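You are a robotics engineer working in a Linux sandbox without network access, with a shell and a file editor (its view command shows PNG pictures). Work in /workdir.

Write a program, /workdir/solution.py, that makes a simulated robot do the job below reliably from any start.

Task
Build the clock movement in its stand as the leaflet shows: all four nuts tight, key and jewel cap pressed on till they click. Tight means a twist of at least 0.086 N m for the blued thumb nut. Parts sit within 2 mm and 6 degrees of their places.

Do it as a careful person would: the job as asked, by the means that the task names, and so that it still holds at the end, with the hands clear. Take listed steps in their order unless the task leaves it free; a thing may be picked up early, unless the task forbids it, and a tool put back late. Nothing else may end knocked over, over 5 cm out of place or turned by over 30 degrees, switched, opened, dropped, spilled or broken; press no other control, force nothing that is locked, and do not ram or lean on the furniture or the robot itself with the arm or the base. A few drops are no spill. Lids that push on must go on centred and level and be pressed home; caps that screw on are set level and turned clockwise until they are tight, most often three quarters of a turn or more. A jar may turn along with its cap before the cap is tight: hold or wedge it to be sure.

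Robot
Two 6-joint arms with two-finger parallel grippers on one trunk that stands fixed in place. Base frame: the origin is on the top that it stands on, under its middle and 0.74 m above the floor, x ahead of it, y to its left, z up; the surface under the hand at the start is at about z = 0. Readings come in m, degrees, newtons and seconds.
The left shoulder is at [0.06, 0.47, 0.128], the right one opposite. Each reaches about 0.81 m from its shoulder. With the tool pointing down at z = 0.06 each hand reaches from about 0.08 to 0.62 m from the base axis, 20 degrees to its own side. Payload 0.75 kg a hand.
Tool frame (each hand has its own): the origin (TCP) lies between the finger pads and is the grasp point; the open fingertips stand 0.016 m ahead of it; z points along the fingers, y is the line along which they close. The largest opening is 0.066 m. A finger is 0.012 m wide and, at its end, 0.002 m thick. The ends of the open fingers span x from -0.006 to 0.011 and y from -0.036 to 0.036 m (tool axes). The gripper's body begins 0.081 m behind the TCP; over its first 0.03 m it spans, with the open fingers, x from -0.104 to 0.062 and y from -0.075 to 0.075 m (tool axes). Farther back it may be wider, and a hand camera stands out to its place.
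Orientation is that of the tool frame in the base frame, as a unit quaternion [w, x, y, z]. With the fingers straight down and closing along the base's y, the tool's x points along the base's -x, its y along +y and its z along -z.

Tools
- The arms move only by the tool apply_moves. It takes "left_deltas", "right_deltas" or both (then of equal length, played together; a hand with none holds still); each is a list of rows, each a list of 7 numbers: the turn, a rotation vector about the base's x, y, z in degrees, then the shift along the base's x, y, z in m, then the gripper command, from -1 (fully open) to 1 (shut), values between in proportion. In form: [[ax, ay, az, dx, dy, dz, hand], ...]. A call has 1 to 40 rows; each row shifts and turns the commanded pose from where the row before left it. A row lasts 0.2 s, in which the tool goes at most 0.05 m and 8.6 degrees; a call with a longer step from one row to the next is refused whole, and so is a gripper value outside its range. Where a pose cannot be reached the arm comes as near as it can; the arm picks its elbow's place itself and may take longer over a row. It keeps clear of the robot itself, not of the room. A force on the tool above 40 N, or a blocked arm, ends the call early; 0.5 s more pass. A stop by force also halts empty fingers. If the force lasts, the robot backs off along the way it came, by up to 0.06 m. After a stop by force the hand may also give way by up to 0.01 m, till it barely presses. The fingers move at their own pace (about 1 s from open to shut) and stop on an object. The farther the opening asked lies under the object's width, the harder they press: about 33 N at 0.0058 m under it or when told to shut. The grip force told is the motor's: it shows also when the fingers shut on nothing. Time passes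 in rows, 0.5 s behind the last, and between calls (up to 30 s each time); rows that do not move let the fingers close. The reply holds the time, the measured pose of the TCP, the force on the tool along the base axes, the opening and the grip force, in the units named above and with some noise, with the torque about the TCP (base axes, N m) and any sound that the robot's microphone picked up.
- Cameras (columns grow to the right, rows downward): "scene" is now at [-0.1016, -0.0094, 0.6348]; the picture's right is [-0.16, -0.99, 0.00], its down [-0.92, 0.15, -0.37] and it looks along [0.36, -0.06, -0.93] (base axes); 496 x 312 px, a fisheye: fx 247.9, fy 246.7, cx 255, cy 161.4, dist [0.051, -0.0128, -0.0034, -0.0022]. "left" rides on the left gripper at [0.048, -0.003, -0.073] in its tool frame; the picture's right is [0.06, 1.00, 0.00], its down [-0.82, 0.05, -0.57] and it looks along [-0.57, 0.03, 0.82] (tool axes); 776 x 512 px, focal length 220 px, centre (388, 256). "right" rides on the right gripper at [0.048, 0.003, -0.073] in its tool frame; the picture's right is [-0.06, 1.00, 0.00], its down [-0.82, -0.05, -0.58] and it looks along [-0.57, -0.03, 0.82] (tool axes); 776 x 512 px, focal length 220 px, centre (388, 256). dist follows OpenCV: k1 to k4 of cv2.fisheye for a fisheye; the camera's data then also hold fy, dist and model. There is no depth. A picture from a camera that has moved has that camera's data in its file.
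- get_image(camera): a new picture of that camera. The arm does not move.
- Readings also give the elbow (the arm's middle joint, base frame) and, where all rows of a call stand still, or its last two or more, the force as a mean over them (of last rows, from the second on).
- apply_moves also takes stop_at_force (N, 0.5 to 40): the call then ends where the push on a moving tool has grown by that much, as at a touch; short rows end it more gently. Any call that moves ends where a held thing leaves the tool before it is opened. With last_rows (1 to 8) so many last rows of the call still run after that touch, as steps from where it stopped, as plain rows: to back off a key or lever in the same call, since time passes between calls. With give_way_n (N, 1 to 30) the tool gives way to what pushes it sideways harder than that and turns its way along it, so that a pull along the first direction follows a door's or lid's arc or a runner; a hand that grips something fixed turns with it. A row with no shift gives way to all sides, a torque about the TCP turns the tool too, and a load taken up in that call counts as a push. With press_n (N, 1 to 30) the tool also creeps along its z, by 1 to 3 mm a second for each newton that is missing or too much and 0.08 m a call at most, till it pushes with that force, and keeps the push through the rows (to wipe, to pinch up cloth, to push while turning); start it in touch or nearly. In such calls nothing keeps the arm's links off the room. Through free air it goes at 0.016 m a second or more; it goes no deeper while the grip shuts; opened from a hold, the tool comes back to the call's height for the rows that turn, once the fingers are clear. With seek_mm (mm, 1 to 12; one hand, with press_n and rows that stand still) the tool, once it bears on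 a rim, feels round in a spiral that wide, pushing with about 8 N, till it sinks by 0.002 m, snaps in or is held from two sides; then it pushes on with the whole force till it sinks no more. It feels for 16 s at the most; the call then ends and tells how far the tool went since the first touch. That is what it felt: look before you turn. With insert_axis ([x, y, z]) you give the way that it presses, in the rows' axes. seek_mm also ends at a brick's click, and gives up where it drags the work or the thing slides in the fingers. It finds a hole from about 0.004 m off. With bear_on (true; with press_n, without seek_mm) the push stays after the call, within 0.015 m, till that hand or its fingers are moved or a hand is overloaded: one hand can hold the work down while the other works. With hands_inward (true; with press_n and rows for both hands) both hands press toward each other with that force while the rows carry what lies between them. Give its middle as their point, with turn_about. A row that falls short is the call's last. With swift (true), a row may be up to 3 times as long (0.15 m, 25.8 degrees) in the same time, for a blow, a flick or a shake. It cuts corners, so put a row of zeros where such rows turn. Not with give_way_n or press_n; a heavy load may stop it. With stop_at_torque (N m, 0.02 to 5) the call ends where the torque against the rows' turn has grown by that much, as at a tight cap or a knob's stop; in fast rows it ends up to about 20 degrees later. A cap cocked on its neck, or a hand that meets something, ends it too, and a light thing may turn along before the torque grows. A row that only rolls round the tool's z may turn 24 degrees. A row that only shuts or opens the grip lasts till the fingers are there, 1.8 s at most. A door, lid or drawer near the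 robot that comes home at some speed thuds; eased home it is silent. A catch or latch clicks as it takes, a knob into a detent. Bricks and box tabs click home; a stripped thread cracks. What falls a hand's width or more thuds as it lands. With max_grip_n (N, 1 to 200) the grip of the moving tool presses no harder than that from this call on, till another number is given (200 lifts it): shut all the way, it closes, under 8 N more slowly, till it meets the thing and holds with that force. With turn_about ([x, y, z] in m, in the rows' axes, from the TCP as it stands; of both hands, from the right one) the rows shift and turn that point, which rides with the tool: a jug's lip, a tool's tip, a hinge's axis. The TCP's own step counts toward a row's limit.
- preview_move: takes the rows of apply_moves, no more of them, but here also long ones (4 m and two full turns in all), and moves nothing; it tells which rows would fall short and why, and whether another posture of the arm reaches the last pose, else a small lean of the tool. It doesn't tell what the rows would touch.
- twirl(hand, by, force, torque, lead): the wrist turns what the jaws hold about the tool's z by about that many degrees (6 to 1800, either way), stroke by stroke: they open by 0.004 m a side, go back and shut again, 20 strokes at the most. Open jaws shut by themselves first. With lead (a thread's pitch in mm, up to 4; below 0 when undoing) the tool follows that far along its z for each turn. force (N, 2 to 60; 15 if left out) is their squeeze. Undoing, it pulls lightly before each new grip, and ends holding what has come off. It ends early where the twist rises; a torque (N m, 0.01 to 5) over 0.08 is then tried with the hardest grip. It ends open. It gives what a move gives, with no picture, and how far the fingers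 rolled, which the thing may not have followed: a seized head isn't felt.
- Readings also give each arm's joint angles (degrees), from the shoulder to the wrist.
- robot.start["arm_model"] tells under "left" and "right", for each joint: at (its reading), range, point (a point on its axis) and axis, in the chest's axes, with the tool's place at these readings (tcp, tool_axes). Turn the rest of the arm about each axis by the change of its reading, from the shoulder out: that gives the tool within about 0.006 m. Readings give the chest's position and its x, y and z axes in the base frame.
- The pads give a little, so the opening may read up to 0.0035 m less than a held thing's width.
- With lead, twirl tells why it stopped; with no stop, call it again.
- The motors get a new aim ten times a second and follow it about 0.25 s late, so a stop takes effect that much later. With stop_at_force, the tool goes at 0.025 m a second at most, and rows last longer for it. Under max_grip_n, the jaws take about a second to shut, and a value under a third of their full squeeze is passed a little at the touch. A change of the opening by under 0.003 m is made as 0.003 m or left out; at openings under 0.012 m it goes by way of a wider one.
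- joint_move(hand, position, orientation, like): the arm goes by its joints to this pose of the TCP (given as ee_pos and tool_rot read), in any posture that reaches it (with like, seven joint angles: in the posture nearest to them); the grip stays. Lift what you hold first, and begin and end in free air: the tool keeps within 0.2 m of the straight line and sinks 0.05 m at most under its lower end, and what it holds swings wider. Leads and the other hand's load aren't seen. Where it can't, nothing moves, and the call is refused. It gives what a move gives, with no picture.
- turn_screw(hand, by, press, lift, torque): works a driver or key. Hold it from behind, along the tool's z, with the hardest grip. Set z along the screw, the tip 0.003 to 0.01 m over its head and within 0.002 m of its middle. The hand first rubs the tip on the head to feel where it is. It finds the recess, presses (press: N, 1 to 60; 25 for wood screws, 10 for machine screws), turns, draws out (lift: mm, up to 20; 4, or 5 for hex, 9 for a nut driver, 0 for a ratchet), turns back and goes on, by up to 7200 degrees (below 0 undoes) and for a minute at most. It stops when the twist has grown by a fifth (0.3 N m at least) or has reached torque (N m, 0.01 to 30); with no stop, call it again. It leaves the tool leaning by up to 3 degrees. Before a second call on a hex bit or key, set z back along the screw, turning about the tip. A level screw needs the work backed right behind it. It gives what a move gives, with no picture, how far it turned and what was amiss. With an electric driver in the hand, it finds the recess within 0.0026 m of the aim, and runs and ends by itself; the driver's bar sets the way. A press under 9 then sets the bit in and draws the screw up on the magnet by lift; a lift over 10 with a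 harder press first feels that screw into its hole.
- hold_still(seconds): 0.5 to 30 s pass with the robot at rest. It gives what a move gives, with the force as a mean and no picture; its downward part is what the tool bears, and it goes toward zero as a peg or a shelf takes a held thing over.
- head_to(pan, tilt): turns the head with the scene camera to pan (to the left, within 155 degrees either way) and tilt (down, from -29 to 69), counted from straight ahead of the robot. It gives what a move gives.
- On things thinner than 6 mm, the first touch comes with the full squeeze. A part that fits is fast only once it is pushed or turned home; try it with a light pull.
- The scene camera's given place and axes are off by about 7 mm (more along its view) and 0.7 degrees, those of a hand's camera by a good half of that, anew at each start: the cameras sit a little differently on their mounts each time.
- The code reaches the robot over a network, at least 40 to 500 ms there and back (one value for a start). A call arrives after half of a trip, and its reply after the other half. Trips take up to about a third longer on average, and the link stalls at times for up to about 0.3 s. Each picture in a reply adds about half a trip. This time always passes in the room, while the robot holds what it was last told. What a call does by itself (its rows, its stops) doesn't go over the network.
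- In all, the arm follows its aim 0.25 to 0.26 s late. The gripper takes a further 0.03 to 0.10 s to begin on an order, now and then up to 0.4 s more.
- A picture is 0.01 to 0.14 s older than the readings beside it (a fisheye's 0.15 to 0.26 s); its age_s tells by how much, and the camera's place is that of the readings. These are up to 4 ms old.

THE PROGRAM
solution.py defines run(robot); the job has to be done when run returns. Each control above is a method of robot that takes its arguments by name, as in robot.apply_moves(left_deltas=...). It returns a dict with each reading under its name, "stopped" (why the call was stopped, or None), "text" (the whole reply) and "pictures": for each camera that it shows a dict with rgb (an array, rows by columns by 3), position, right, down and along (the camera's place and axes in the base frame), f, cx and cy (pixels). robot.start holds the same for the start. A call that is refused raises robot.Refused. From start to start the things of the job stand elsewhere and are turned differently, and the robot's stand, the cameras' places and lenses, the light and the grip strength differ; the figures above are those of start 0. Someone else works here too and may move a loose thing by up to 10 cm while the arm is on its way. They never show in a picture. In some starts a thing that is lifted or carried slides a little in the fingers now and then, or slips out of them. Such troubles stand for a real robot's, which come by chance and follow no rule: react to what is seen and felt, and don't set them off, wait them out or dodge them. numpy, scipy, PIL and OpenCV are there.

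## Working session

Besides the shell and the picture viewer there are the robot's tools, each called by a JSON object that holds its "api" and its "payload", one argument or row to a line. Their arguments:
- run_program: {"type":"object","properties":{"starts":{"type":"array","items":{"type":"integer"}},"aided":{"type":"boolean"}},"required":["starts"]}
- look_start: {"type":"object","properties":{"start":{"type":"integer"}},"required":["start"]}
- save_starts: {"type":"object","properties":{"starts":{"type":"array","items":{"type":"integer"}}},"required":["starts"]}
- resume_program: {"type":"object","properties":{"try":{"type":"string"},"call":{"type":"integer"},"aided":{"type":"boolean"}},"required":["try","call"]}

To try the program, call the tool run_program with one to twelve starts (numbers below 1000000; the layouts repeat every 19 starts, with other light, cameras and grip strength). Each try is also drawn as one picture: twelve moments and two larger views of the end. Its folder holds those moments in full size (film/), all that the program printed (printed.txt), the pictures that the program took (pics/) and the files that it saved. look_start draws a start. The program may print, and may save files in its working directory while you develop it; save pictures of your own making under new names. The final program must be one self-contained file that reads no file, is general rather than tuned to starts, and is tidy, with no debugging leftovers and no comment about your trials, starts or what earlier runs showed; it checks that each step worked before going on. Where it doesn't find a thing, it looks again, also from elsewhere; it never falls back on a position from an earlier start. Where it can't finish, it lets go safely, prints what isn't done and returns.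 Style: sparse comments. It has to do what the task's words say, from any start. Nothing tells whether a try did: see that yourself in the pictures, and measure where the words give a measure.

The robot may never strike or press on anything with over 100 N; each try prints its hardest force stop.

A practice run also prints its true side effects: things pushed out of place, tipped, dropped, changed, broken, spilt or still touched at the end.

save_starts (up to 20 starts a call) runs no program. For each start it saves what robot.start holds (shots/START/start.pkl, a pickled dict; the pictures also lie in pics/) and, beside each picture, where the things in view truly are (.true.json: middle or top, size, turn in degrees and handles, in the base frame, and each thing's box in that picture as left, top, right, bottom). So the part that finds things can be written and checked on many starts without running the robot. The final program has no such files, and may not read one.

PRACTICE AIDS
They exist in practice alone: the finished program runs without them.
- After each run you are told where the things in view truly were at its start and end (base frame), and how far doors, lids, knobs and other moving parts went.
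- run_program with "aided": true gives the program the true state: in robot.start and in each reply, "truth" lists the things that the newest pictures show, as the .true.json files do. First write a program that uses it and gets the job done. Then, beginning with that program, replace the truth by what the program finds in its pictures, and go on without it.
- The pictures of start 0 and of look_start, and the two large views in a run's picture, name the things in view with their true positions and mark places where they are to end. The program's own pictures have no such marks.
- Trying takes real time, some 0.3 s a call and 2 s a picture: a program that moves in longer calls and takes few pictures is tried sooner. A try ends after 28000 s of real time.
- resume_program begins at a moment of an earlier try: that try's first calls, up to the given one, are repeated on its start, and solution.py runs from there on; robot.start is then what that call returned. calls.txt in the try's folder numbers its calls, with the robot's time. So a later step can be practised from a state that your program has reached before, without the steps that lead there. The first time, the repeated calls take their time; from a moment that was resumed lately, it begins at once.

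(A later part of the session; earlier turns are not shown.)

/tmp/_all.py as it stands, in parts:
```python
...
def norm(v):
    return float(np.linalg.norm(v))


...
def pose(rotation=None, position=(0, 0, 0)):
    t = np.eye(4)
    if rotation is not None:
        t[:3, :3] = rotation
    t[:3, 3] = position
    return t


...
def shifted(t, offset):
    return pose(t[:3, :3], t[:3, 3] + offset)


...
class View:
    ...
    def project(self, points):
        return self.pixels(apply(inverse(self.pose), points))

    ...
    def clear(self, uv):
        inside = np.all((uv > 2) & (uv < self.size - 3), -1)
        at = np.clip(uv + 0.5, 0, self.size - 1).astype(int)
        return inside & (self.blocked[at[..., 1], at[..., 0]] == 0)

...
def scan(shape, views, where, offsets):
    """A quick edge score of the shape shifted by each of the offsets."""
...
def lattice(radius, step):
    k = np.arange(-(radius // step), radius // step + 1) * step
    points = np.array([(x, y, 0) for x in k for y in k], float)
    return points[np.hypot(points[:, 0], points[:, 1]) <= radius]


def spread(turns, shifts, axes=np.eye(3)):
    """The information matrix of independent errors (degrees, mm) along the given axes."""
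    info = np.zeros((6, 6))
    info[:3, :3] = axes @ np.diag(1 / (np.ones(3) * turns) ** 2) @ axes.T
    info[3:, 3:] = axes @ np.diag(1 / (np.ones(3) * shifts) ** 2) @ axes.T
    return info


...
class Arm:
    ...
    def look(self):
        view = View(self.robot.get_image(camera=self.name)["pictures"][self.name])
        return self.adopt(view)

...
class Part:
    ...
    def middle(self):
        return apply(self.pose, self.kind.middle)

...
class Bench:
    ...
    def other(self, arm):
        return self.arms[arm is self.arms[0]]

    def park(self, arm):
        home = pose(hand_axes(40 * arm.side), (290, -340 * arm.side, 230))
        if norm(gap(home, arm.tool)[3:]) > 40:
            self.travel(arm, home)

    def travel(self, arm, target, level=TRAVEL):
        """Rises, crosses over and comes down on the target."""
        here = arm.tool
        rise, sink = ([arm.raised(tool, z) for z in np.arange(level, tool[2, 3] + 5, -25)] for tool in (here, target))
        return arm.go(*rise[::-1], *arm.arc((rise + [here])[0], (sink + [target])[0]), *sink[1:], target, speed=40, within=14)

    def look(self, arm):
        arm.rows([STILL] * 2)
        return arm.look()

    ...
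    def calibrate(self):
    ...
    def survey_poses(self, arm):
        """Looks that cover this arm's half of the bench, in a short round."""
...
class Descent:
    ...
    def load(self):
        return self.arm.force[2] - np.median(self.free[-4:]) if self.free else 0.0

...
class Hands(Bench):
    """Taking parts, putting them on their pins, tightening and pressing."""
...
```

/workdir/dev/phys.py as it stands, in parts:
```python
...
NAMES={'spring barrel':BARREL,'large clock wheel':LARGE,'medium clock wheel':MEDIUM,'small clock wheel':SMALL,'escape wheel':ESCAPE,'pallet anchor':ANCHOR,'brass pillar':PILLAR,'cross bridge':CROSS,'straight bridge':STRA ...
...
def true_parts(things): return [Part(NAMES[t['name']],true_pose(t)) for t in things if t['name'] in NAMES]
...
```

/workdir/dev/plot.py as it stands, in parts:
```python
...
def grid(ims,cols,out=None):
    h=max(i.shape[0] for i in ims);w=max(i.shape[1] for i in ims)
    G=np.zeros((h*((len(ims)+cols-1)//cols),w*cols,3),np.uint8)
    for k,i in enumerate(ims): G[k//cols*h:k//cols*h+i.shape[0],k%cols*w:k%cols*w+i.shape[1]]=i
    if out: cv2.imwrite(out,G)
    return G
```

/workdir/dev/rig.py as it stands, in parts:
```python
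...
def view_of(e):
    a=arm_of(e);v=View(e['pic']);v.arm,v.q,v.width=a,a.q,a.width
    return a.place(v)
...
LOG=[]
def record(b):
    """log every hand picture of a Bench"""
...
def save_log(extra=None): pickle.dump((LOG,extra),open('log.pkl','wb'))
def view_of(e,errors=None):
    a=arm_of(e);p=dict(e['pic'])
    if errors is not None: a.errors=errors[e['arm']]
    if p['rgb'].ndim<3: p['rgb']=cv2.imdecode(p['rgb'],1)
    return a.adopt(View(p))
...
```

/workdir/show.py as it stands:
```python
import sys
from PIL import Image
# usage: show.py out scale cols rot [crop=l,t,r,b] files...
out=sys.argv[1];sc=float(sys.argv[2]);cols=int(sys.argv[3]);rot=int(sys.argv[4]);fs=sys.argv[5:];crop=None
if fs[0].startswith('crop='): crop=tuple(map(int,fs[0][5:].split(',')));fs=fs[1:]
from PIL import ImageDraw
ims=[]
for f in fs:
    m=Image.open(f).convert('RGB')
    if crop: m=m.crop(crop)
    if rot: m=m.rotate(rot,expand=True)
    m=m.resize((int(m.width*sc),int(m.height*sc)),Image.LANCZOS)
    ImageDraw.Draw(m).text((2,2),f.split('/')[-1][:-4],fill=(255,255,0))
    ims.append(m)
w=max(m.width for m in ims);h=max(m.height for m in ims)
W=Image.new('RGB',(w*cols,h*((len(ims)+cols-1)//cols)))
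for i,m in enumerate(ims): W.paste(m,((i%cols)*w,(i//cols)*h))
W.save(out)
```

View /workdir/v/survey6.png

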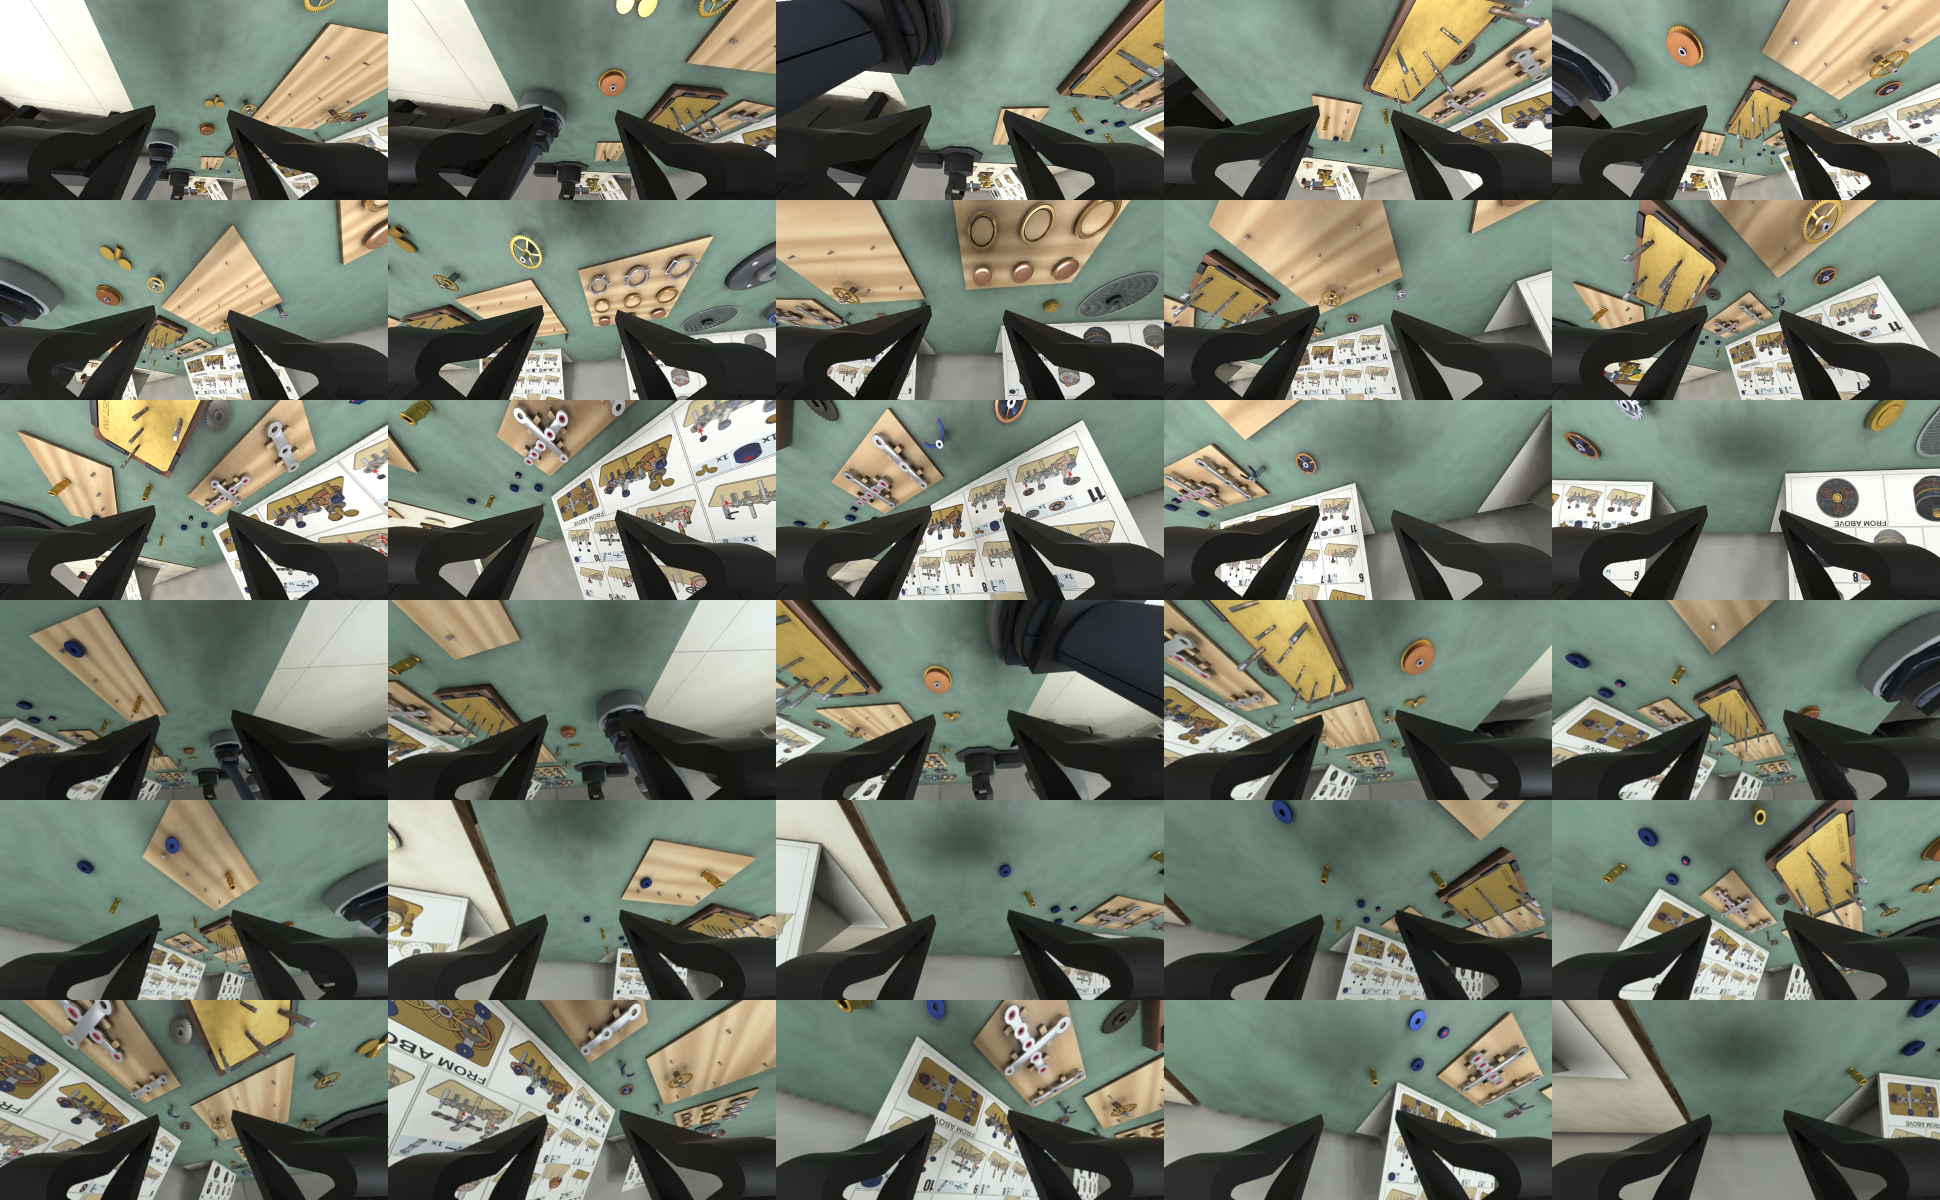

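```bash
cd /workdir; ls shots/0 shots/0/pics; python show.py v/all.png 0.75 5 0 $(for i in $(seq 0 18); do ls shots/$i/pics/*scene.png; done)
```

```text
shots/0:
pics
start.pkl

shots/0/pics:
000_left.json
000_left.png
000_left.true.json
000_right.json
000_right.png
000_right.true.json
000_scene.json
000_scene.png
000_scene.true.json
```

View /workdir/v/all.png

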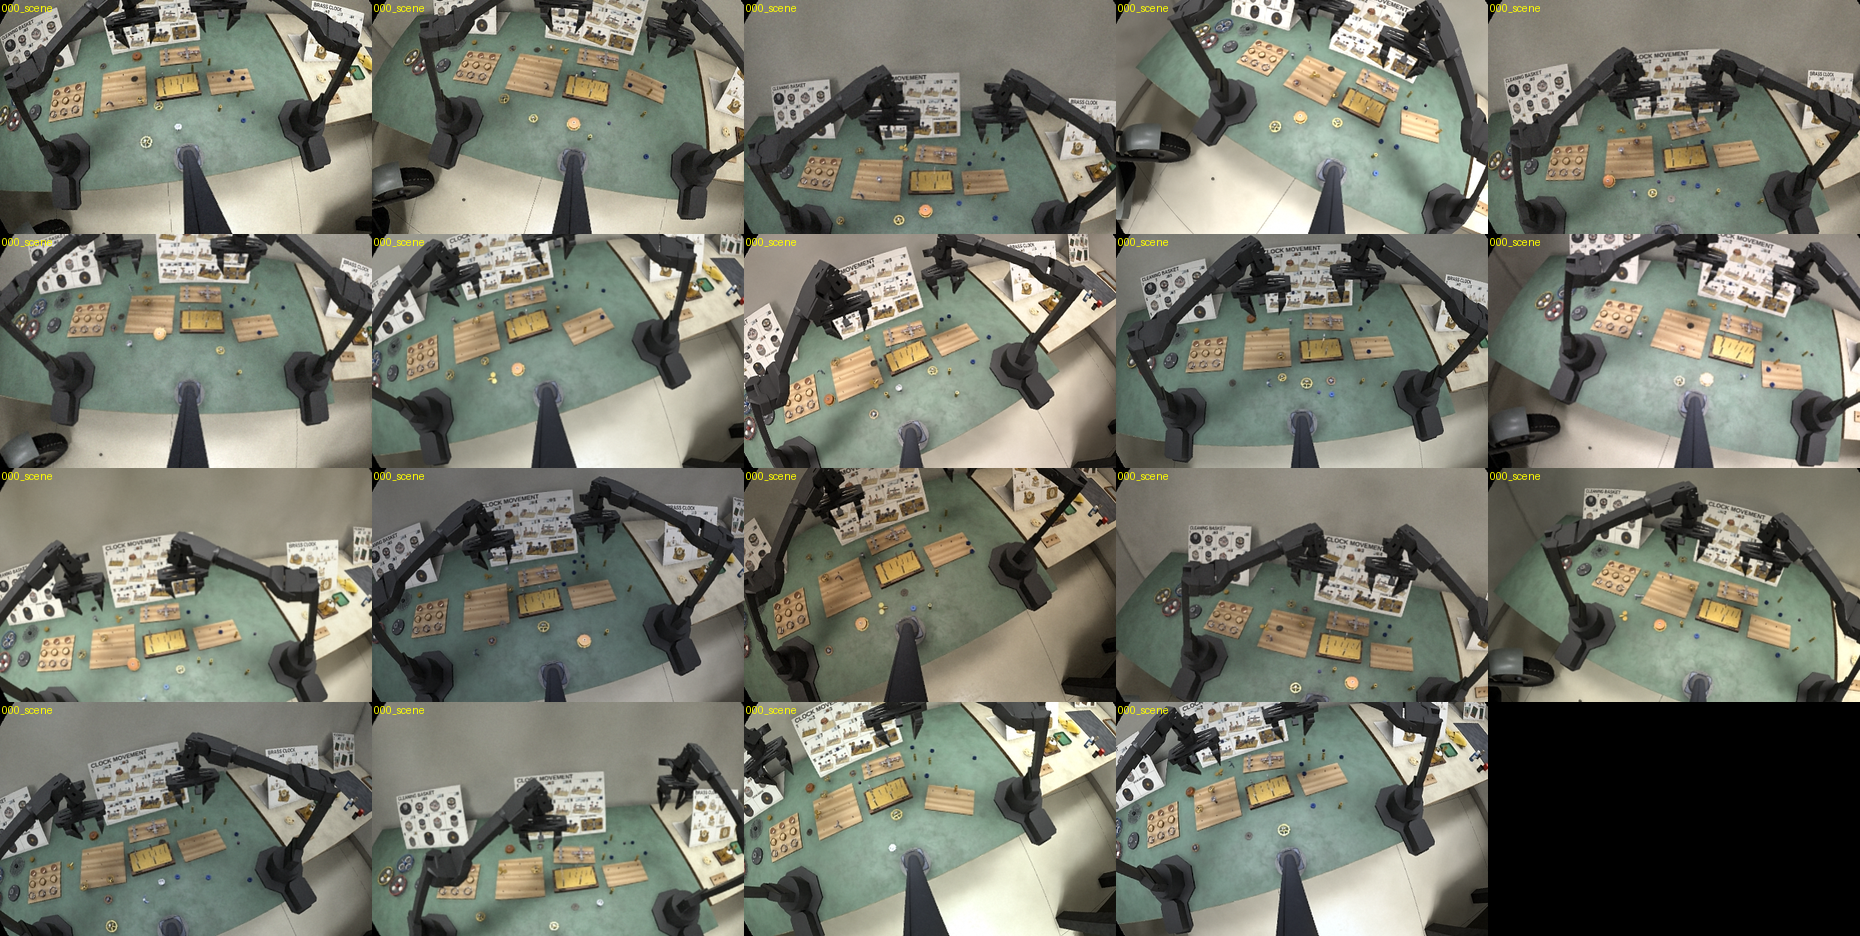

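```bash
cd /workdir; cat > solution.py <<'E'
import sys;sys.path.insert(0,'/workdir/dev')
from phys import *
def run(robot):
    b=Hands(robot);record(b);b.tag='cal';t=time.time()
    try:
        b.calibrate();b.tag='survey';b.park(b.arms[1])
        for arm in b.arms[::-1]:
            b.park(b.other(arm))
            for tool in b.survey_poses(arm):
                b.travel(arm,tool,125);b.look(arm)
        for arm in b.arms: b.park(arm)
    finally:
        things={}
        for e in [dict(truth=robot.start['truth'])]+LOG:
            for x in e['truth'] or []: things[(x['name'],*np.round(np.array(x['centre'])*100))]=x
        save_log(list(things.values()));print(len(LOG),len(things),round(time.time()-t))
E
```

```text
(no output)
```

{"api": "run_program", "payload": {
  "starts": [21,22,23,30,31,33],
  "aided": true
}}

```text
start 21: the program ran to its end; ended at 305 s after 170 calls; force stops 0; side effects: none; picture: runs/024_start21/film.png
truly, at the start (base frame, m): spring barrel middle [0.174, 0.022, 0.01], turned 125.0 degrees; large clock wheel middle [0.443, 0.325, 0.019], turned -13.0 degrees; medium clock wheel middle [0.133, 0.112, 0.019], turned 26.0 degrees; small clock wheel middle [0.111, 0.326, 0.019], turned 47.0 degrees; escape wheel middle [0.29, 0.201, 0.027], turned 177.0 degrees; pallet anchor middle [0.215, 0.263, 0.027], turned -10.0 degrees; brass pillar middle [0.259, -0.141, 0.027], turned 41.0 degrees; brass pillar middle [0.49, -0.265, 0.019], turned -10.0 degrees; brass pillar middle [0.411, -0.282, 0.019], turned 38.0 degrees; brass pillar middle [0.205, -0.233, 0.019], turned 106.0 degrees; straight bridge middle [0.438, 0.036, 0.02], turned -97.0 degrees; cross bridge middle [0.426, -0.06, 0.021],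 turned -97.0 degrees; ratchet wheel middle [0.474, 0.223, 0.004], turned -98.0 degrees; balance wheel middle [0.414, 0.11, 0.006], turned 30.0 degrees; blued thumb nut middle [0.376, -0.164, 0.006], turned 123.0 degrees; blued thumb nut middle [0.129, -0.226, 0.006], turned -113.0 degrees
truly, at the end (base frame, m): spring barrel middle [0.174, 0.022, 0.01], turned 125.0 degrees; large clock wheel middle [0.443, 0.325, 0.019], turned -13.0 degrees; medium clock wheel middle [0.133, 0.112, 0.019], turned 26.0 degrees; small clock wheel middle [0.111, 0.326, 0.019], turned 47.0 degrees; escape wheel middle [0.29, 0.201, 0.027], turned 177.0 degrees; brass pillar middle [0.259, -0.141, 0.027], turned 41.0 degrees; brass pillar middle [0.49, -0.265, 0.019], turned -10.0 degrees; brass pillar middle [0.411, -0.282, 0.019], turned 38.0 degrees; brass pillar middle [0.205, -0.233, 0.019], turned 106.0 degrees; straight bridge middle [0.438, 0.036, 0.02], turned -97.0 degrees; cross bridge middle [0.426, -0.06, 0.021], turned -97.0 degrees; ratchet wheel middle [0.474, 0.223, 0.004], turned -98.0 degrees; balance wheel middle [0.414, 0.11, 0.006], turned 30.0 degrees; blued thumb nut middle [0.376, -0.164, 0.006], turned 123.0 degrees; blued thumb nut middle [0.129, -0.226, 0.006], turned -113.0 degrees; blued thumb nut middle [0.391, -0.319, 0.006], turned -154.0 degrees
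53 33 166

start 22: the program ran to its end; ended at 310 s after 171 calls; force stops 0; side effects: none; picture: runs/024_start22/film.png
truly, at the start (base frame, m): spring barrel middle [0.136, 0.191, 0.01], turned -84.0 degrees; large clock wheel middle [0.055, 0.248, 0.019], turned -84.0 degrees; medium clock wheel middle [0.174, 0.061, 0.019], turned 3.0 degrees; small clock wheel middle [0.275, 0.121, 0.019], turned 65.0 degrees; escape wheel middle [0.373, 0.366, 0.019], turned -39.0 degrees; pallet anchor middle [0.454, 0.327, 0.019], turned -43.0 degrees; brass pillar middle [0.447, -0.16, 0.019], turned -51.0 degrees; brass pillar middle [0.341, -0.328, 0.027], turned 50.0 degrees; brass pillar middle [0.359, -0.084, 0.019], turned 150.0 degrees; brass pillar middle [0.126, -0.107, 0.019], turned 34.0 degrees; straight bridge middle [0.43, 0.04, 0.02], turned -90.0 degrees; cross bridge middle [0.43, -0.057, 0.021], turned -90.0 degrees; ratchet wheel middle [0.395, 0.189, 0.012], turned 37.0 degrees; balance wheel middle [0.258, 0.278, 0.014], turned 120.0 degrees; blued thumb nut middle [0.202, -0.177, 0.006], turned 159.0 degrees; blued thumb nut middle [0.378, -0.164, 0.009], turned -76.0 degrees
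truly, at the end (base frame, m): spring barrel middle [0.136, 0.191, 0.01], turned -84.0 degrees; large clock wheel middle [0.055, 0.248, 0.019], turned -84.0 degrees; medium clock wheel middle [0.174, 0.061, 0.019], turned 3.0 degrees; small clock wheel middle [0.275, 0.121, 0.019], turned 65.0 degrees; escape wheel middle [0.373, 0.366, 0.019], turned -39.0 degrees; pallet anchor middle [0.454, 0.327, 0.019], turned -43.0 degrees; brass pillar middle [0.447, -0.16, 0.019], turned -51.0 degrees; brass pillar middle [0.341, -0.328, 0.027], turned 50.0 degrees; brass pillar middle [0.126, -0.107, 0.019], turned 34.0 degrees; straight bridge middle [0.43, 0.04, 0.02], turned -90.0 degrees; cross bridge middle [0.43, -0.057, 0.021], turned -90.0 degrees; ratchet wheel middle [0.395, 0.189, 0.012], turned 37.0 degrees; balance wheel middle [0.258, 0.278, 0.014], turned 120.0 degrees; blued thumb nut middle [0.202, -0.177, 0.006], turned 159.0 degrees; blued thumb nut middle [0.378, -0.164, 0.009], turned -76.0 degrees; blued thumb nut middle [0.193, -0.114, 0.006], turned 23.0 degrees
53 28 197

start 23: the program ran to its end; ended at 300 s after 169 calls; force stops 0; side effects: none; picture: runs/024_start23/film.png
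truly, at the start (base frame, m): spring barrel middle [0.221, 0.199, 0.015], turned 135.0 degrees; large clock wheel middle [0.472, 0.069, 0.019], turned -140.0 degrees; medium clock wheel middle [0.481, 0.258, 0.019], turned -55.0 degrees; small clock wheel middle [0.156, 0.034, 0.019], turned -101.0 degrees; escape wheel middle [0.342, 0.149, 0.027], turned 26.0 degrees; brass pillar middle [0.43, -0.296, 0.019], turned 35.0 degrees; brass pillar middle [0.472, -0.37, 0.019], turned 29.0 degrees; straight bridge middle [0.439, -0.084, 0.02], turned -82.0 degrees; cross bridge middle [0.453, -0.179, 0.021], turned -82.0 degrees; ratchet wheel middle [0.136, -0.027, 0.004], turned -8.0 degrees; balance wheel middle [0.391, 0.089, 0.013], turned 91.0 degrees; blued thumb nut middle [0.189, -0.079, 0.006], turned -2.0 degrees; blued thumb nut middle [0.17, -0.128, 0.006], turned 134.0 degrees; blued thumb nut middle [0.361, -0.186, 0.006], turned 173.0 degrees; winding key middle [0.469, 0.161, 0.005], turned -104.0 degrees; jewel cap middle [0.206, 0.011, 0.004], turned 89.0 degrees
truly, at the end (base frame, m): spring barrel middle [0.221, 0.199, 0.015], turned 135.0 degrees; large clock wheel middle [0.472, 0.069, 0.019], turned -140.0 degrees; medium clock wheel middle [0.481, 0.258, 0.019], turned -55.0 degrees; small clock wheel middle [0.156, 0.034, 0.019], turned -101.0 degrees; escape wheel middle [0.342, 0.149, 0.027], turned 26.0 degrees; pallet anchor middle [0.16, 0.101, 0.019], turned -69.0 degrees; brass pillar middle [0.43, -0.296, 0.019], turned 35.0 degrees; brass pillar middle [0.062, -0.337, 0.019], turned 10.0 degrees; brass pillar middle [0.13, -0.191, 0.019], turned 76.0 degrees; straight bridge middle [0.439, -0.084, 0.02], turned -82.0 degrees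; cross bridge middle [0.453, -0.179, 0.021], turned -82.0 degrees; ratchet wheel middle [0.136, -0.027, 0.004], turned -8.0 degrees; balance wheel middle [0.391, 0.089, 0.013], turned 91.0 degrees; blued thumb nut middle [0.189, -0.079, 0.006], turned -2.0 degrees; blued thumb nut middle [0.17, -0.128, 0.006], turned 134.0 degrees; blued thumb nut middle [0.074, -0.255, 0.006], turned -178.0 degrees
53 28 164

start 30: the program ran to its end; ended at 343 s after 171 calls; force stops 0; side effects: none; picture: runs/024_start30/film.png
truly, at the start (base frame, m): spring barrel middle [0.1, -0.129, 0.01], turned -41.0 degrees; large clock wheel middle [0.182, 0.001, 0.019], turned -118.0 degrees; medium clock wheel middle [0.382, 0.295, 0.027], turned 85.0 degrees; small clock wheel middle [0.374, 0.107, 0.019], turned 48.0 degrees; escape wheel middle [0.484, 0.117, 0.019], turned 174.0 degrees; pallet anchor middle [0.125, 0.255, 0.019], turned 89.0 degrees; brass pillar middle [0.421, -0.322, 0.019], turned -153.0 degrees; brass pillar middle [0.263, -0.376, 0.019], turned 61.0 degrees; brass pillar middle [0.417, -0.235, 0.019], turned 37.0 degrees; straight bridge middle [0.43, 0.04, 0.02], turned -90.0 degrees; cross bridge middle [0.43, -0.057, 0.021], turned -90.0 degrees; ratchet wheel middle [0.227, 0.151, 0.01], turned 103.0 degrees; balance wheel middle [0.171, 0.2, 0.005], turned -115.0 degrees; blued thumb nut middle [0.407, -0.173, 0.006], turned -113.0 degrees; blued thumb nut middle [0.496, -0.24, 0.006], turned -171.0 degrees; blued thumb nut middle [0.357, -0.116, 0.006], turned -82.0 degrees
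truly, at the end (base frame, m): spring barrel middle [0.1, -0.129, 0.01], turned -41.0 degrees; large clock wheel middle [0.182, 0.001, 0.019], turned -118.0 degrees; medium clock wheel middle [0.382, 0.295, 0.027], turned 85.0 degrees; small clock wheel middle [0.374, 0.107, 0.019], turned 48.0 degrees; escape wheel middle [0.484, 0.117, 0.019], turned 174.0 degrees; brass pillar middle [0.421, -0.322, 0.019], turned -153.0 degrees; brass pillar middle [0.263, -0.376, 0.019], turned 61.0 degrees; brass pillar middle [0.106, -0.212, 0.019], turned 28.0 degrees; brass pillar middle [0.417, -0.235, 0.019], turned 37.0 degrees; straight bridge middle [0.43, 0.04, 0.02], turned -90.0 degrees; cross bridge middle [0.43, -0.057, 0.021], turned -90.0 degrees; ratchet wheel middle [0.227, 0.151, 0.01], turned 103.0 degrees; balance wheel middle [0.171, 0.2, 0.005], turned -115.0 degrees; blued thumb nut middle [0.407, -0.173, 0.006], turned -113.0 degrees; blued thumb nut middle [0.496, -0.24, 0.006], turned -171.0 degrees; blued thumb nut middle [0.357, -0.116, 0.006], turned -82.0 degrees
53 34 172

start 31: the program ran to its end; ended at 306 s after 167 calls; force stops 0; side effects: none; picture: runs/024_start31/film.png
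truly, at the start (base frame, m): spring barrel middle [0.099, 0.15, 0.01], turned -170.0 degrees; large clock wheel middle [0.438, 0.202, 0.019], turned 107.0 degrees; medium clock wheel middle [0.329, 0.234, 0.027], turned 66.0 degrees; small clock wheel middle [0.478, 0.298, 0.019], turned 81.0 degrees; escape wheel middle [0.355, 0.058, 0.019], turned -20.0 degrees; pallet anchor middle [0.294, 0.173, 0.027], turned -31.0 degrees; brass pillar middle [0.406, -0.34, 0.019], turned 61.0 degrees; brass pillar middle [0.337, -0.276, 0.019], turned 132.0 degrees; straight bridge middle [0.394, -0.003, 0.02], turned -89.0 degrees; cross bridge middle [0.397, -0.099, 0.021], turned -89.0 degrees; ratchet wheel middle [0.143, -0.035, 0.004], turned 169.0 degrees; balance wheel middle [0.059, 0.306, 0.005], turned 176.0 degrees; blued thumb nut middle [0.223, -0.345, 0.014], turned 54.0 degrees; blued thumb nut middle [0.32, -0.135, 0.006], turned -105.0 degrees; blued thumb nut middle [0.183, -0.339, 0.014], turned -175.0 degrees; blued thumb nut middle [0.073, -0.041, 0.006], turned -120.0 degrees
truly, at the end (base frame, m): spring barrel middle [0.099, 0.15, 0.01], turned -170.0 degrees; large clock wheel middle [0.438, 0.202, 0.019], turned 107.0 degrees; medium clock wheel middle [0.329, 0.234, 0.027], turned 66.0 degrees; small clock wheel middle [0.478, 0.298, 0.019], turned 81.0 degrees; pallet anchor middle [0.294, 0.173, 0.027], turned -31.0 degrees; brass pillar middle [0.406, -0.34, 0.019], turned 61.0 degrees; brass pillar middle [0.154, -0.171, 0.019], turned 44.0 degrees; brass pillar middle [0.337, -0.276, 0.019], turned 132.0 degrees; brass pillar middle [0.051, -0.094, 0.019], turned 146.0 degrees; straight bridge middle [0.394, -0.003, 0.02], turned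 -89.0 degrees; cross bridge middle [0.397, -0.099, 0.021], turned -89.0 degrees; ratchet wheel middle [0.143, -0.035, 0.004], turned 169.0 degrees; balance wheel middle [0.059, 0.306, 0.005], turned 176.0 degrees; blued thumb nut middle [0.223, -0.345, 0.014], turned 54.0 degrees; blued thumb nut middle [0.183, -0.339, 0.014], turned -175.0 degrees; blued thumb nut middle [0.073, -0.041, 0.006], turned -120.0 degrees
51 29 163

start 33: the program ran to its end; ended at 345 s after 170 calls; force stops 0; side effects: none; picture: runs/024_start33/film.png
truly, at the start (base frame, m): spring barrel middle [0.17, 0.205, 0.01], turned 66.0 degrees; large clock wheel middle [0.519, 0.239, 0.019], turned -125.0 degrees; medium clock wheel middle [0.375, 0.364, 0.019], turned 73.0 degrees; small clock wheel middle [0.363, 0.143, 0.027], turned 47.0 degrees; escape wheel middle [0.395, 0.25, 0.027], turned 129.0 degrees; pallet anchor middle [0.261, 0.344, 0.005], turned -62.0 degrees; brass pillar middle [0.196, 0.126, 0.019], turned 86.0 degrees; brass pillar middle [0.231, -0.328, 0.019], turned -130.0 degrees; brass pillar middle [0.294, -0.408, 0.019], turned -85.0 degrees; straight bridge middle [0.421, 0.006, 0.02], turned -86.0 degrees; cross bridge middle [0.427, -0.09, 0.021], turned -86.0 degrees; ratchet wheel middle [0.43, 0.076, 0.004], turned 109.0 degrees; balance wheel middle [0.475, 0.302, 0.005], turned 75.0 degrees; blued thumb nut middle [0.376, -0.254, 0.006], turned -82.0 degrees; blued thumb nut middle [0.417, -0.185, 0.006], turned -119.0 degrees; winding key middle [0.152, 0.36, 0.005], turned 30.0 degrees
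truly, at the end (base frame, m): spring barrel middle [0.17, 0.205, 0.01], turned 66.0 degrees; large clock wheel middle [0.519, 0.239, 0.019], turned -125.0 degrees; medium clock wheel middle [0.375, 0.364, 0.019], turned 73.0 degrees; small clock wheel middle [0.363, 0.143, 0.027], turned 47.0 degrees; escape wheel middle [0.395, 0.25, 0.027], turned 129.0 degrees; brass pillar middle [0.231, -0.328, 0.019], turned -130.0 degrees; brass pillar middle [0.294, -0.408, 0.019], turned -85.0 degrees; brass pillar middle [0.445, -0.243, 0.019], turned -71.0 degrees; straight bridge middle [0.421, 0.006, 0.02], turned -86.0 degrees; cross bridge middle [0.427, -0.09, 0.021], turned -86.0 degrees; ratchet wheel middle [0.43, 0.076, 0.004], turned 109.0 degrees; balance wheel middle [0.475, 0.302, 0.005], turned 75.0 degrees; blued thumb nut middle [0.376, -0.254, 0.006], turned -82.0 degrees; blued thumb nut middle [0.194, -0.26, 0.006], turned -80.0 degrees; blued thumb nut middle [0.417, -0.185, 0.006], turned -119.0 degrees; winding key middle [0.152, 0.36, 0.005], turned 30.0 degrees
53 29 177
```

```bash
cd /workdir; cat > dev/data.py <<'E'
from phys import *
import os
SETS={6:'009_start6',9:'009_start9',21:'024_start21',22:'024_start22',23:'024_start23',30:'024_start30',31:'024_start31',33:'024_start33'}
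def dataset(key,tags=('survey',)):
    LOG,things=pickle.load(open(f'/workdir/runs/{SETS[key]}/log.pkl','rb'))
    last=[e for e in LOG if e['tag']=='survey'][-1];err={n:s['errors'] for n,s in last['state'].items()}
    return [view_of(e,err) for e in LOG if e['tag'] in tags],things,last['plate']
E
cat > /tmp/s2.py <<'E'
import sys;sys.path.insert(0,'/workdir/dev')
from data import *
ims=[]
for key,i in ((9,5),(21,9),(22,20),(23,4),(30,24),(31,6),(33,10),(6,25)):
    V,things,plate=dataset(key);v=V[i]
    print(key,sorted((t['name'],t['tilt']) for t in things if t['name'] in NAMES and t['tilt']>3),sum(t['name'] in NAMES for t in things))
    L=np.log(cv2.GaussianBlur(v.rgb.astype(np.float32),(0,0),.8)+8)
    u=L[...,0]-L[...,1];w=L[...,2]-L[...,1]
    f=lambda a,s:cv2.applyColorMap(np.clip(128+a*s,0,255).astype(np.uint8),cv2.COLORMAP_TURBO)
    ims+=[v.rgb[:260,:,::-1],f(u,250)[:260],f(w+.3,160)[:260]]
grid([cv2.resize(m,None,fx=.8,fy=.8,interpolation=cv2.INTER_AREA) for m in ims],3,'v/a.png')
E
python /tmp/s2.py
```

```text
9 [('winding key', 91)] 20
21 [('balance wheel', 15), ('winding key', 105)] 20
22 [('blued thumb nut', 90), ('winding key', 91)] 20
23 [('spring barrel', 15), ('winding key', 91)] 20
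30 [('ratchet wheel', 35), ('winding key', 91)] 20
31 [('winding key', 91)] 20
33 [('pallet anchor', 73), ('winding key', 91)] 20
6 [('winding key', 91)] 20
```

View /workdir/v/a.png

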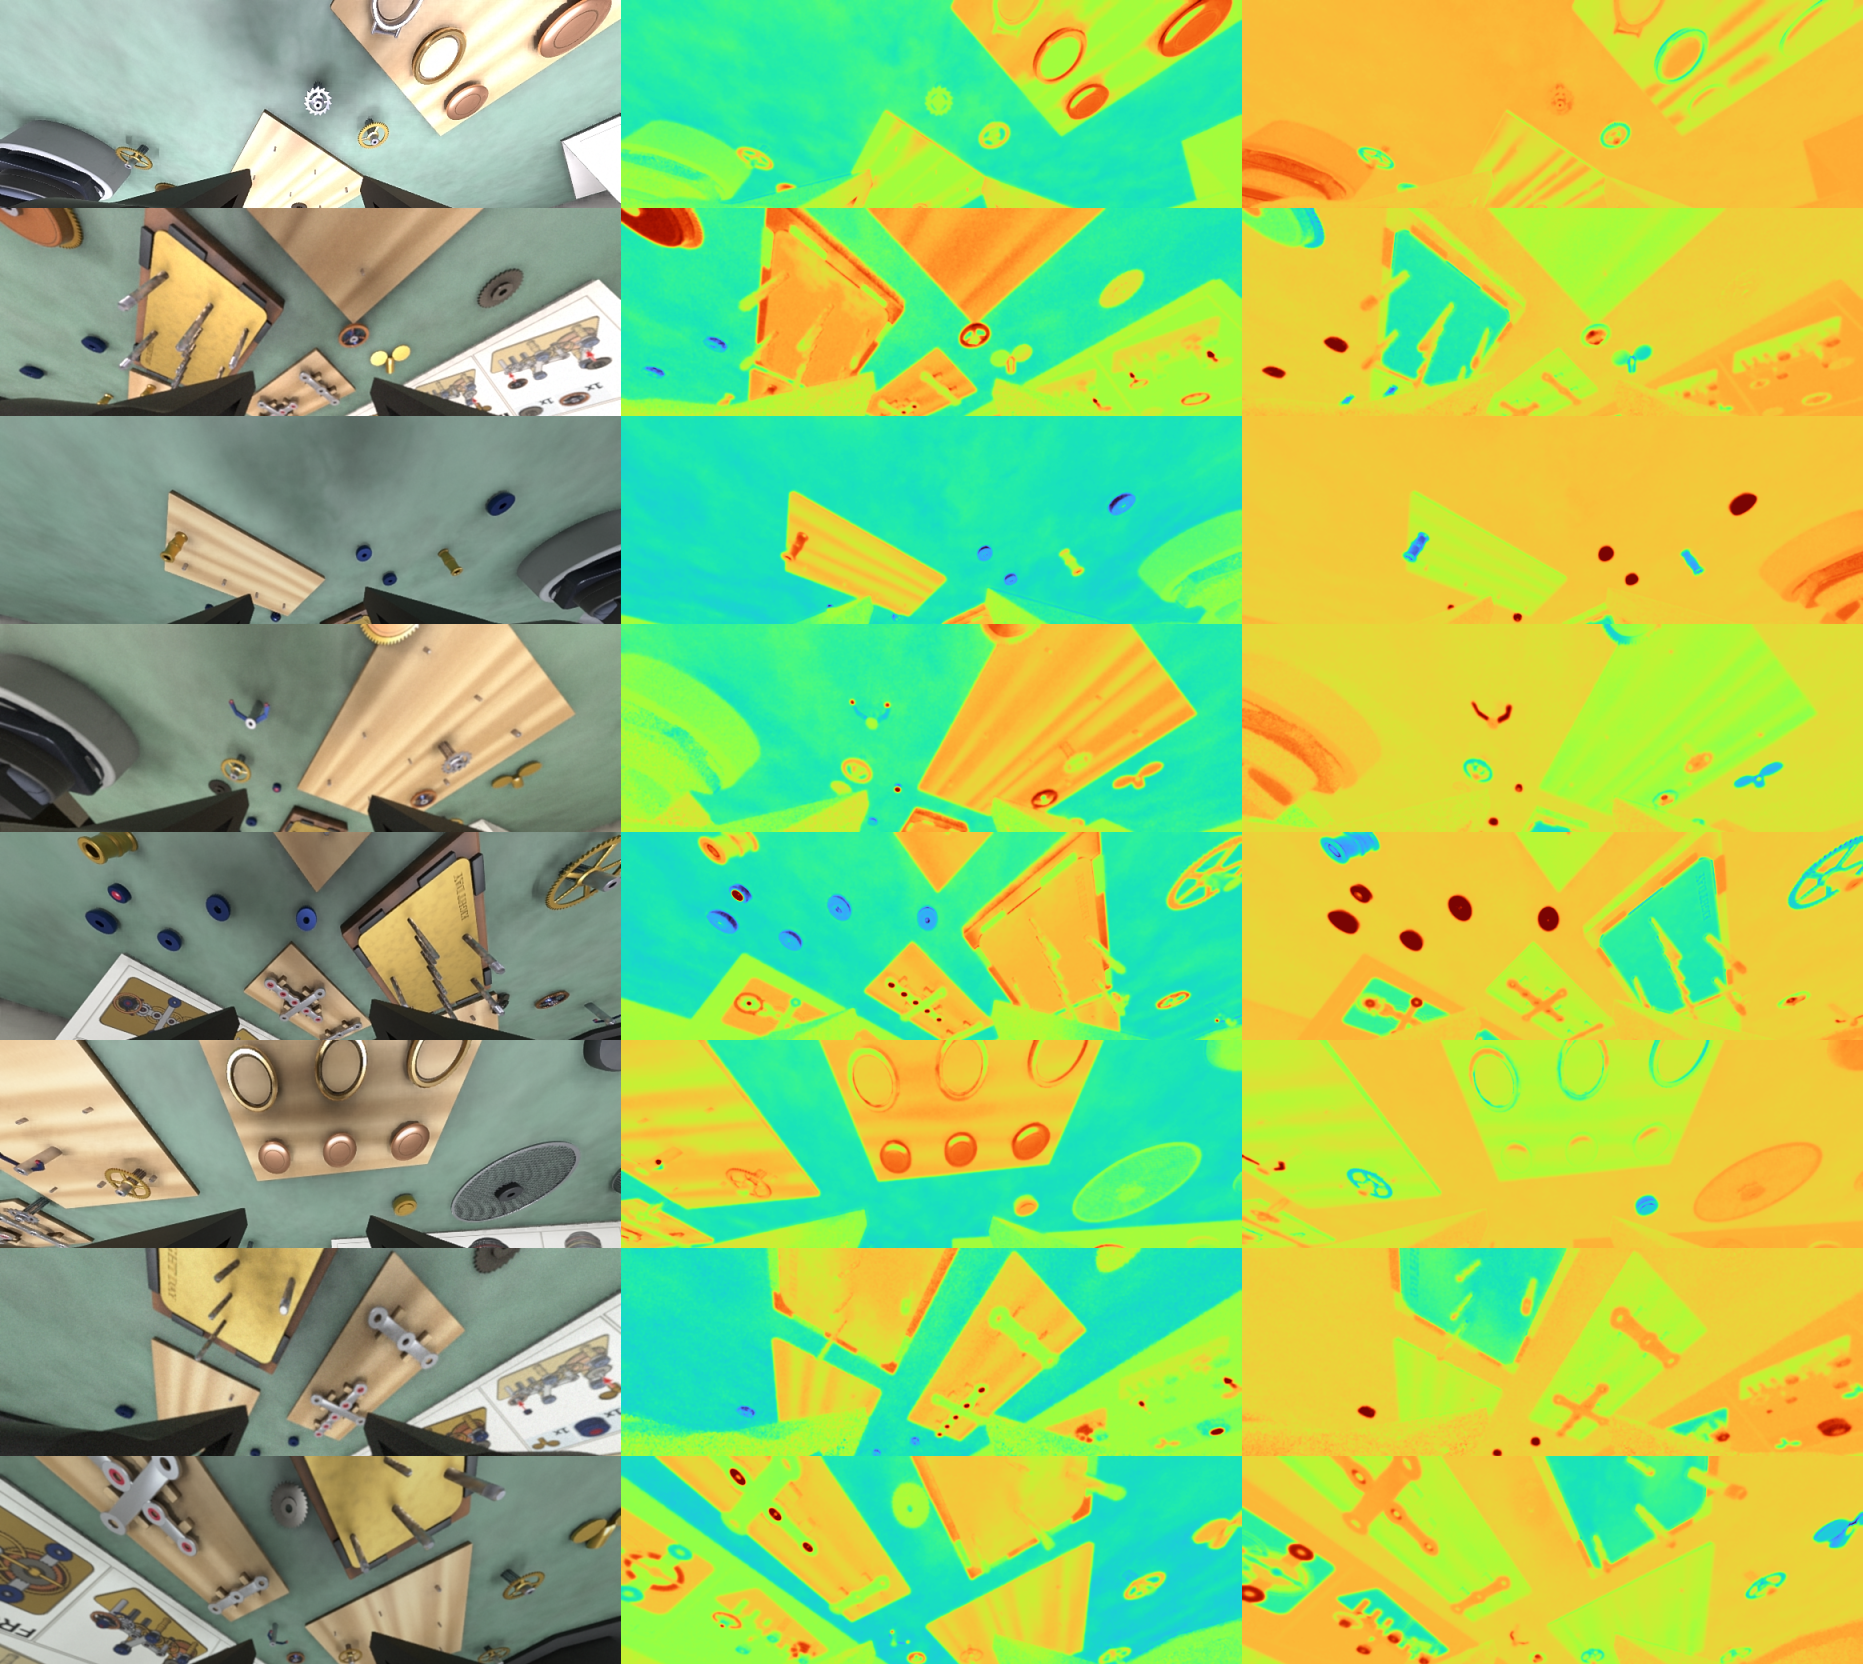

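```bash
cd /workdir; cat > /tmp/s3.py <<'E'
import sys;sys.path.insert(0,'/workdir/dev')
from data import *
def tones(v):
    L=np.log(cv2.GaussianBlur(v.rgb.astype(np.float32),(0,0),.8)+8);return np.dstack([L[...,0]-L[...,1],L[...,2]-L[...,1],L[...,1]])
for key in SETS:
    V,things,plate=dataset(key)
    for side in(1,-1):
        M=[];W=[]
        for v in V:
            if v.arm.side!=side: continue
            T=tones(v)[:200:3,::3].reshape(-1,3);g=T[(T[:,0]<-.05)&(T[:,2]>3.8)];m=np.median(g,0);M.append(m)
            w=T[(T[:,0]>m[0]+.3)&(T[:,1]>m[1]-.45)&(T[:,1]<m[1]-.05)&(T[:,2]>4)]
            if len(w)>800: W.append(np.median(w,0)-m)
        print(key,side,'mat',np.mean(M,0),np.std(M,0),'wood',np.mean(W,0),np.std(W,0))
    # per-view offset of true parts
    out=[]
    for p in true_parts(things):
        if p.tilt>3 or p.kind.period: continue
        for v in V:
            d=norm(v.pose[:3,3]-p.middle);uv=v.project(p.middle)
            if d<290 and v.clear(uv[None])[0] and uv[1]<200:
                F=fit(p.kind.shape,[v],p.pose,spread(.1,(4,4,.1)))
                if F.score>.45 and F.seen>.3: out.append(np.r_[gap(F.pose,p.pose)[3:5],v.arm.side,F.score])
    out=np.array(out)
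    for side in (1,-1): o=out[out[:,2]==side];print('     offs',side,len(o),o[:,:2].mean(0),o[:,:2].std(0),np.percentile(np.hypot(*o[:,:2].T),95).round(1),o[:,3].mean().round(2))
print([(t['name'],np.round(np.array(t['size'])*1000).tolist()) for t in things if t['name'] not in NAMES])
E
python /tmp/s3.py
```

```text
6 1 mat [-0.18 -0.1   4.93] [0.01 0.01 0.07] wood [ 0.33 -0.18  0.05] [0.02 0.08 0.11]
6 -1 mat [-0.16 -0.09  5.05] [0.01 0.01 0.06] wood [ 0.32 -0.17  0.1 ] [0.01 0.04 0.1 ]
     offs 1 26 [-2.71 -1.02] [0.72 0.56] 3.7 0.71
     offs -1 16 [-1.47 -0.52] [0.6  0.55] 2.6 0.71
9 1 mat [-0.16 -0.03  5.11] [0.01 0.01 0.13] wood [ 0.32 -0.19 -0.  ] [0.   0.08 0.17]
9 -1 mat [-0.14 -0.04  5.18] [0.01 0.01 0.13] wood [ 0.34 -0.16  0.  ] [0.03 0.02 0.19]
     offs 1 21 [1.03 3.16] [1.58 1.41] 5.4 0.79
     offs -1 8 [-1.53  2.35] [1.26 1.85] 5.9 0.72
21 1 mat [-0.28 -0.02  4.99] [0.01 0.01 0.06] wood [ 0.33 -0.19  0.09] [0.02 0.07 0.1 ]
21 -1 mat [-0.13 -0.1   4.98] [0.01 0.   0.1 ] wood [ 0.33 -0.16  0.1 ] [0.02 0.02 0.11]
     offs 1 3 [2.79 3.56] [2.09 0.32] 6.3 0.79
     offs -1 5 [2.53 1.75] [1.27 1.39] 4.8 0.62
22 1 mat [-0.17 -0.07  4.94] [0.01 0.01 0.08] wood [ 0.32 -0.17  0.06] [0.   0.04 0.13]
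22 -1 mat [-0.12 -0.1   4.88] [0.01 0.01 0.09] wood [ 0.32 -0.16  0.04] [0.   0.01 0.14]
     offs 1 22 [ 1.71 -0.59] [0.79 1.08] 3.4 0.76
     offs -1 22 [ 1.56 -1.36] [0.92 1.01] 3.6 0.66
23 1 mat [-0.15 -0.14  5.06] [0.01 0.01 0.08] wood [ 0.32 -0.17  0.06] [0.   0.02 0.11]
23 -1 mat [-0.14 -0.14  4.98] [0.01 0.01 0.08] wood [ 0.32 -0.17  0.12] [0.   0.05 0.1 ]Traceback (most recent call last):
  File "/tmp/s3.py", line 25, in <module>
    for side in (1,-1): o=out[out[:,2]==side];print('     offs',side,len(o),o[:,:2].mean(0),o[:,:2].std(0),np.percentile(np.hypot(*o[:,:2].T),95).round(1),o[:,3].mean().round(2))
                              ~~~^^^^^
IndexError: too many indices for array: array is 1-dimensional, but 2 were indexed
```

```bash
cd /workdir; cat > /tmp/s3.py <<'E'
import sys;sys.path.insert(0,'/workdir/dev')
from data import *
for key in SETS:
    V,things,plate=dataset(key);out=[];res=[]
    tp=[t for t in things if 'plate' in t['name'] or 'stand' in t['name']]
    for p in true_parts(things):
        if p.tilt>3 or p.kind.period: continue
        o=[]
        for v in V:
            d=norm(v.pose[:3,3]-p.middle);uv=v.project(p.middle)
            if d<290 and v.clear(uv[None])[0] and uv[1]<200:
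                L=lattice(14,1.);w=shifted(p.pose,L[scan(p.kind.shape,[v],p.pose,L).argmax()])
                F=fit(p.kind.shape,[v],w,spread(.1,(4,4,.1)))
                if F.score>.5 and F.seen>.3: o.append(gap(F.pose,p.pose)[3:5])
        if len(o)>1: o=np.array(o);out.append(np.r_[p.middle[:2],o.mean(0),len(o)]);res+=list(np.hypot(*(o-o.mean(0)).T))
    out=np.array(out);print(key,'n',len(out),'views',out[:,4].astype(int),'mean',out[:,2:4].mean(0),'std',out[:,2:4].std(0),'spread between views 50/95',np.percentile(res,[50,95]))
    print('   errors',V[0].arm.errors[:6],V[-1].arm.errors[:6])
print([(t['name'],np.round(np.array(t['size'])*1000).tolist()) for t in things if t['name'] not in NAMES])
E
python /tmp/s3.py
```

```text
6 n 13 views [4 3 2 4 5 2 3 3 3 3 3 3 3] mean [-2.34 -0.93] std [0.91 0.48] spread between views 50/95 [0.26 0.49]
   errors [ 0.69 -0.06  0.55 -1.33 -0.97  1.89] [-0.2  -0.05  0.15 -0.3   1.04 -3.01]
9 n 14 views [3 4 4 4 2 2 2 4 5 5 3 2 3 2] mean [-0.04  3.57] std [2.61 1.49] spread between views 50/95 [0.76 1.79]
   errors [-0.9  -0.35  0.37 -0.53  2.55 -1.33] [ 0.15 -0.36  0.64  1.32 -2.   -0.7 ]
21 n 13 views [3 2 3 2 4 3 3 2 4 3 2 5 2] mean [4.01 4.09] std [1.67 1.02] spread between views 50/95 [0.88 2.55]
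   errors [ 0.48 -0.13 -0.26 -3.1   0.74  1.21] [ 0.88  0.04 -0.12 -0.73 -1.92 -1.6 ]
22 n 13 views [4 4 2 3 3 2 5 3 2 2 4 3 4] mean [ 1.7  -0.98] std [0.38 0.5 ] spread between views 50/95 [0.82 2.18]
   errors [-0.85 -0.16 -0.29  2.13  0.74 -1.72] [ 0.99  0.06 -0.26 -2.84 -0.37 -0.49]
23 n 11 views [3 3 3 2 2 2 4 4 5 2 5] mean [10.44 -0.83] std [1.32 0.93] spread between views 50/95 [1.53 2.96]
   errors [-1.33 -0.07 -0.01  3.03 -2.06 -0.72] [-1.42  0.02 -0.07  2.34 -2.16 -0.09]
30 n 13 views [3 6 2 3 3 2 2 4 3 5 2 3 2] mean [ 1.64 -1.74] std [1.5  1.19] spread between views 50/95 [0.49 1.16]
   errors [ 0.74  0.36 -0.32 -0.81 -1.56  2.58] [-0.27  0.09  0.25 -0.36  0.14  1.21]
31 n 13 views [3 2 2 2 6 2 3 4 5 4 3 4 5] mean [-3.14 -3.1 ] std [3.4  2.32] spread between views 50/95 [0.92 2.18]
   errors [ 1.62  0.32 -0.71 -1.8  -0.16 -3.61] [-0.71  0.26 -0.36  0.36  2.9   1.78]
33 n 14 views [2 2 2 2 4 3 3 2 2 2 3 3 4 3] mean [ 2.7  -0.77] std [0.71 0.45] spread between views 50/95 [0.5  1.13]
   errors [-0.6   0.21 -0.39  1.76  0.03 -2.46] [ 0.56  0.09 -0.18 -1.39 -0.65 -2.93]
[('pillar plate', [156.0, 84.0, 66.0]), ('gold bezel', [35.0, 34.0, 5.0]), ('wheel board', [196.0, 190.0, 17.0]), ('bridge rest', [180.0, 92.0, 18.0]), ('movement leaflet', [420.0, 193.0, 265.0]), ('copper case cover', [31.0, 31.0, 5.0]), ('empty steel case', [39.0, 31.0, 8.0]), ('pillar board', [182.0, 106.0, 18.0]), ('empty steel case', [39.0, 31.0, 8.0])]
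```

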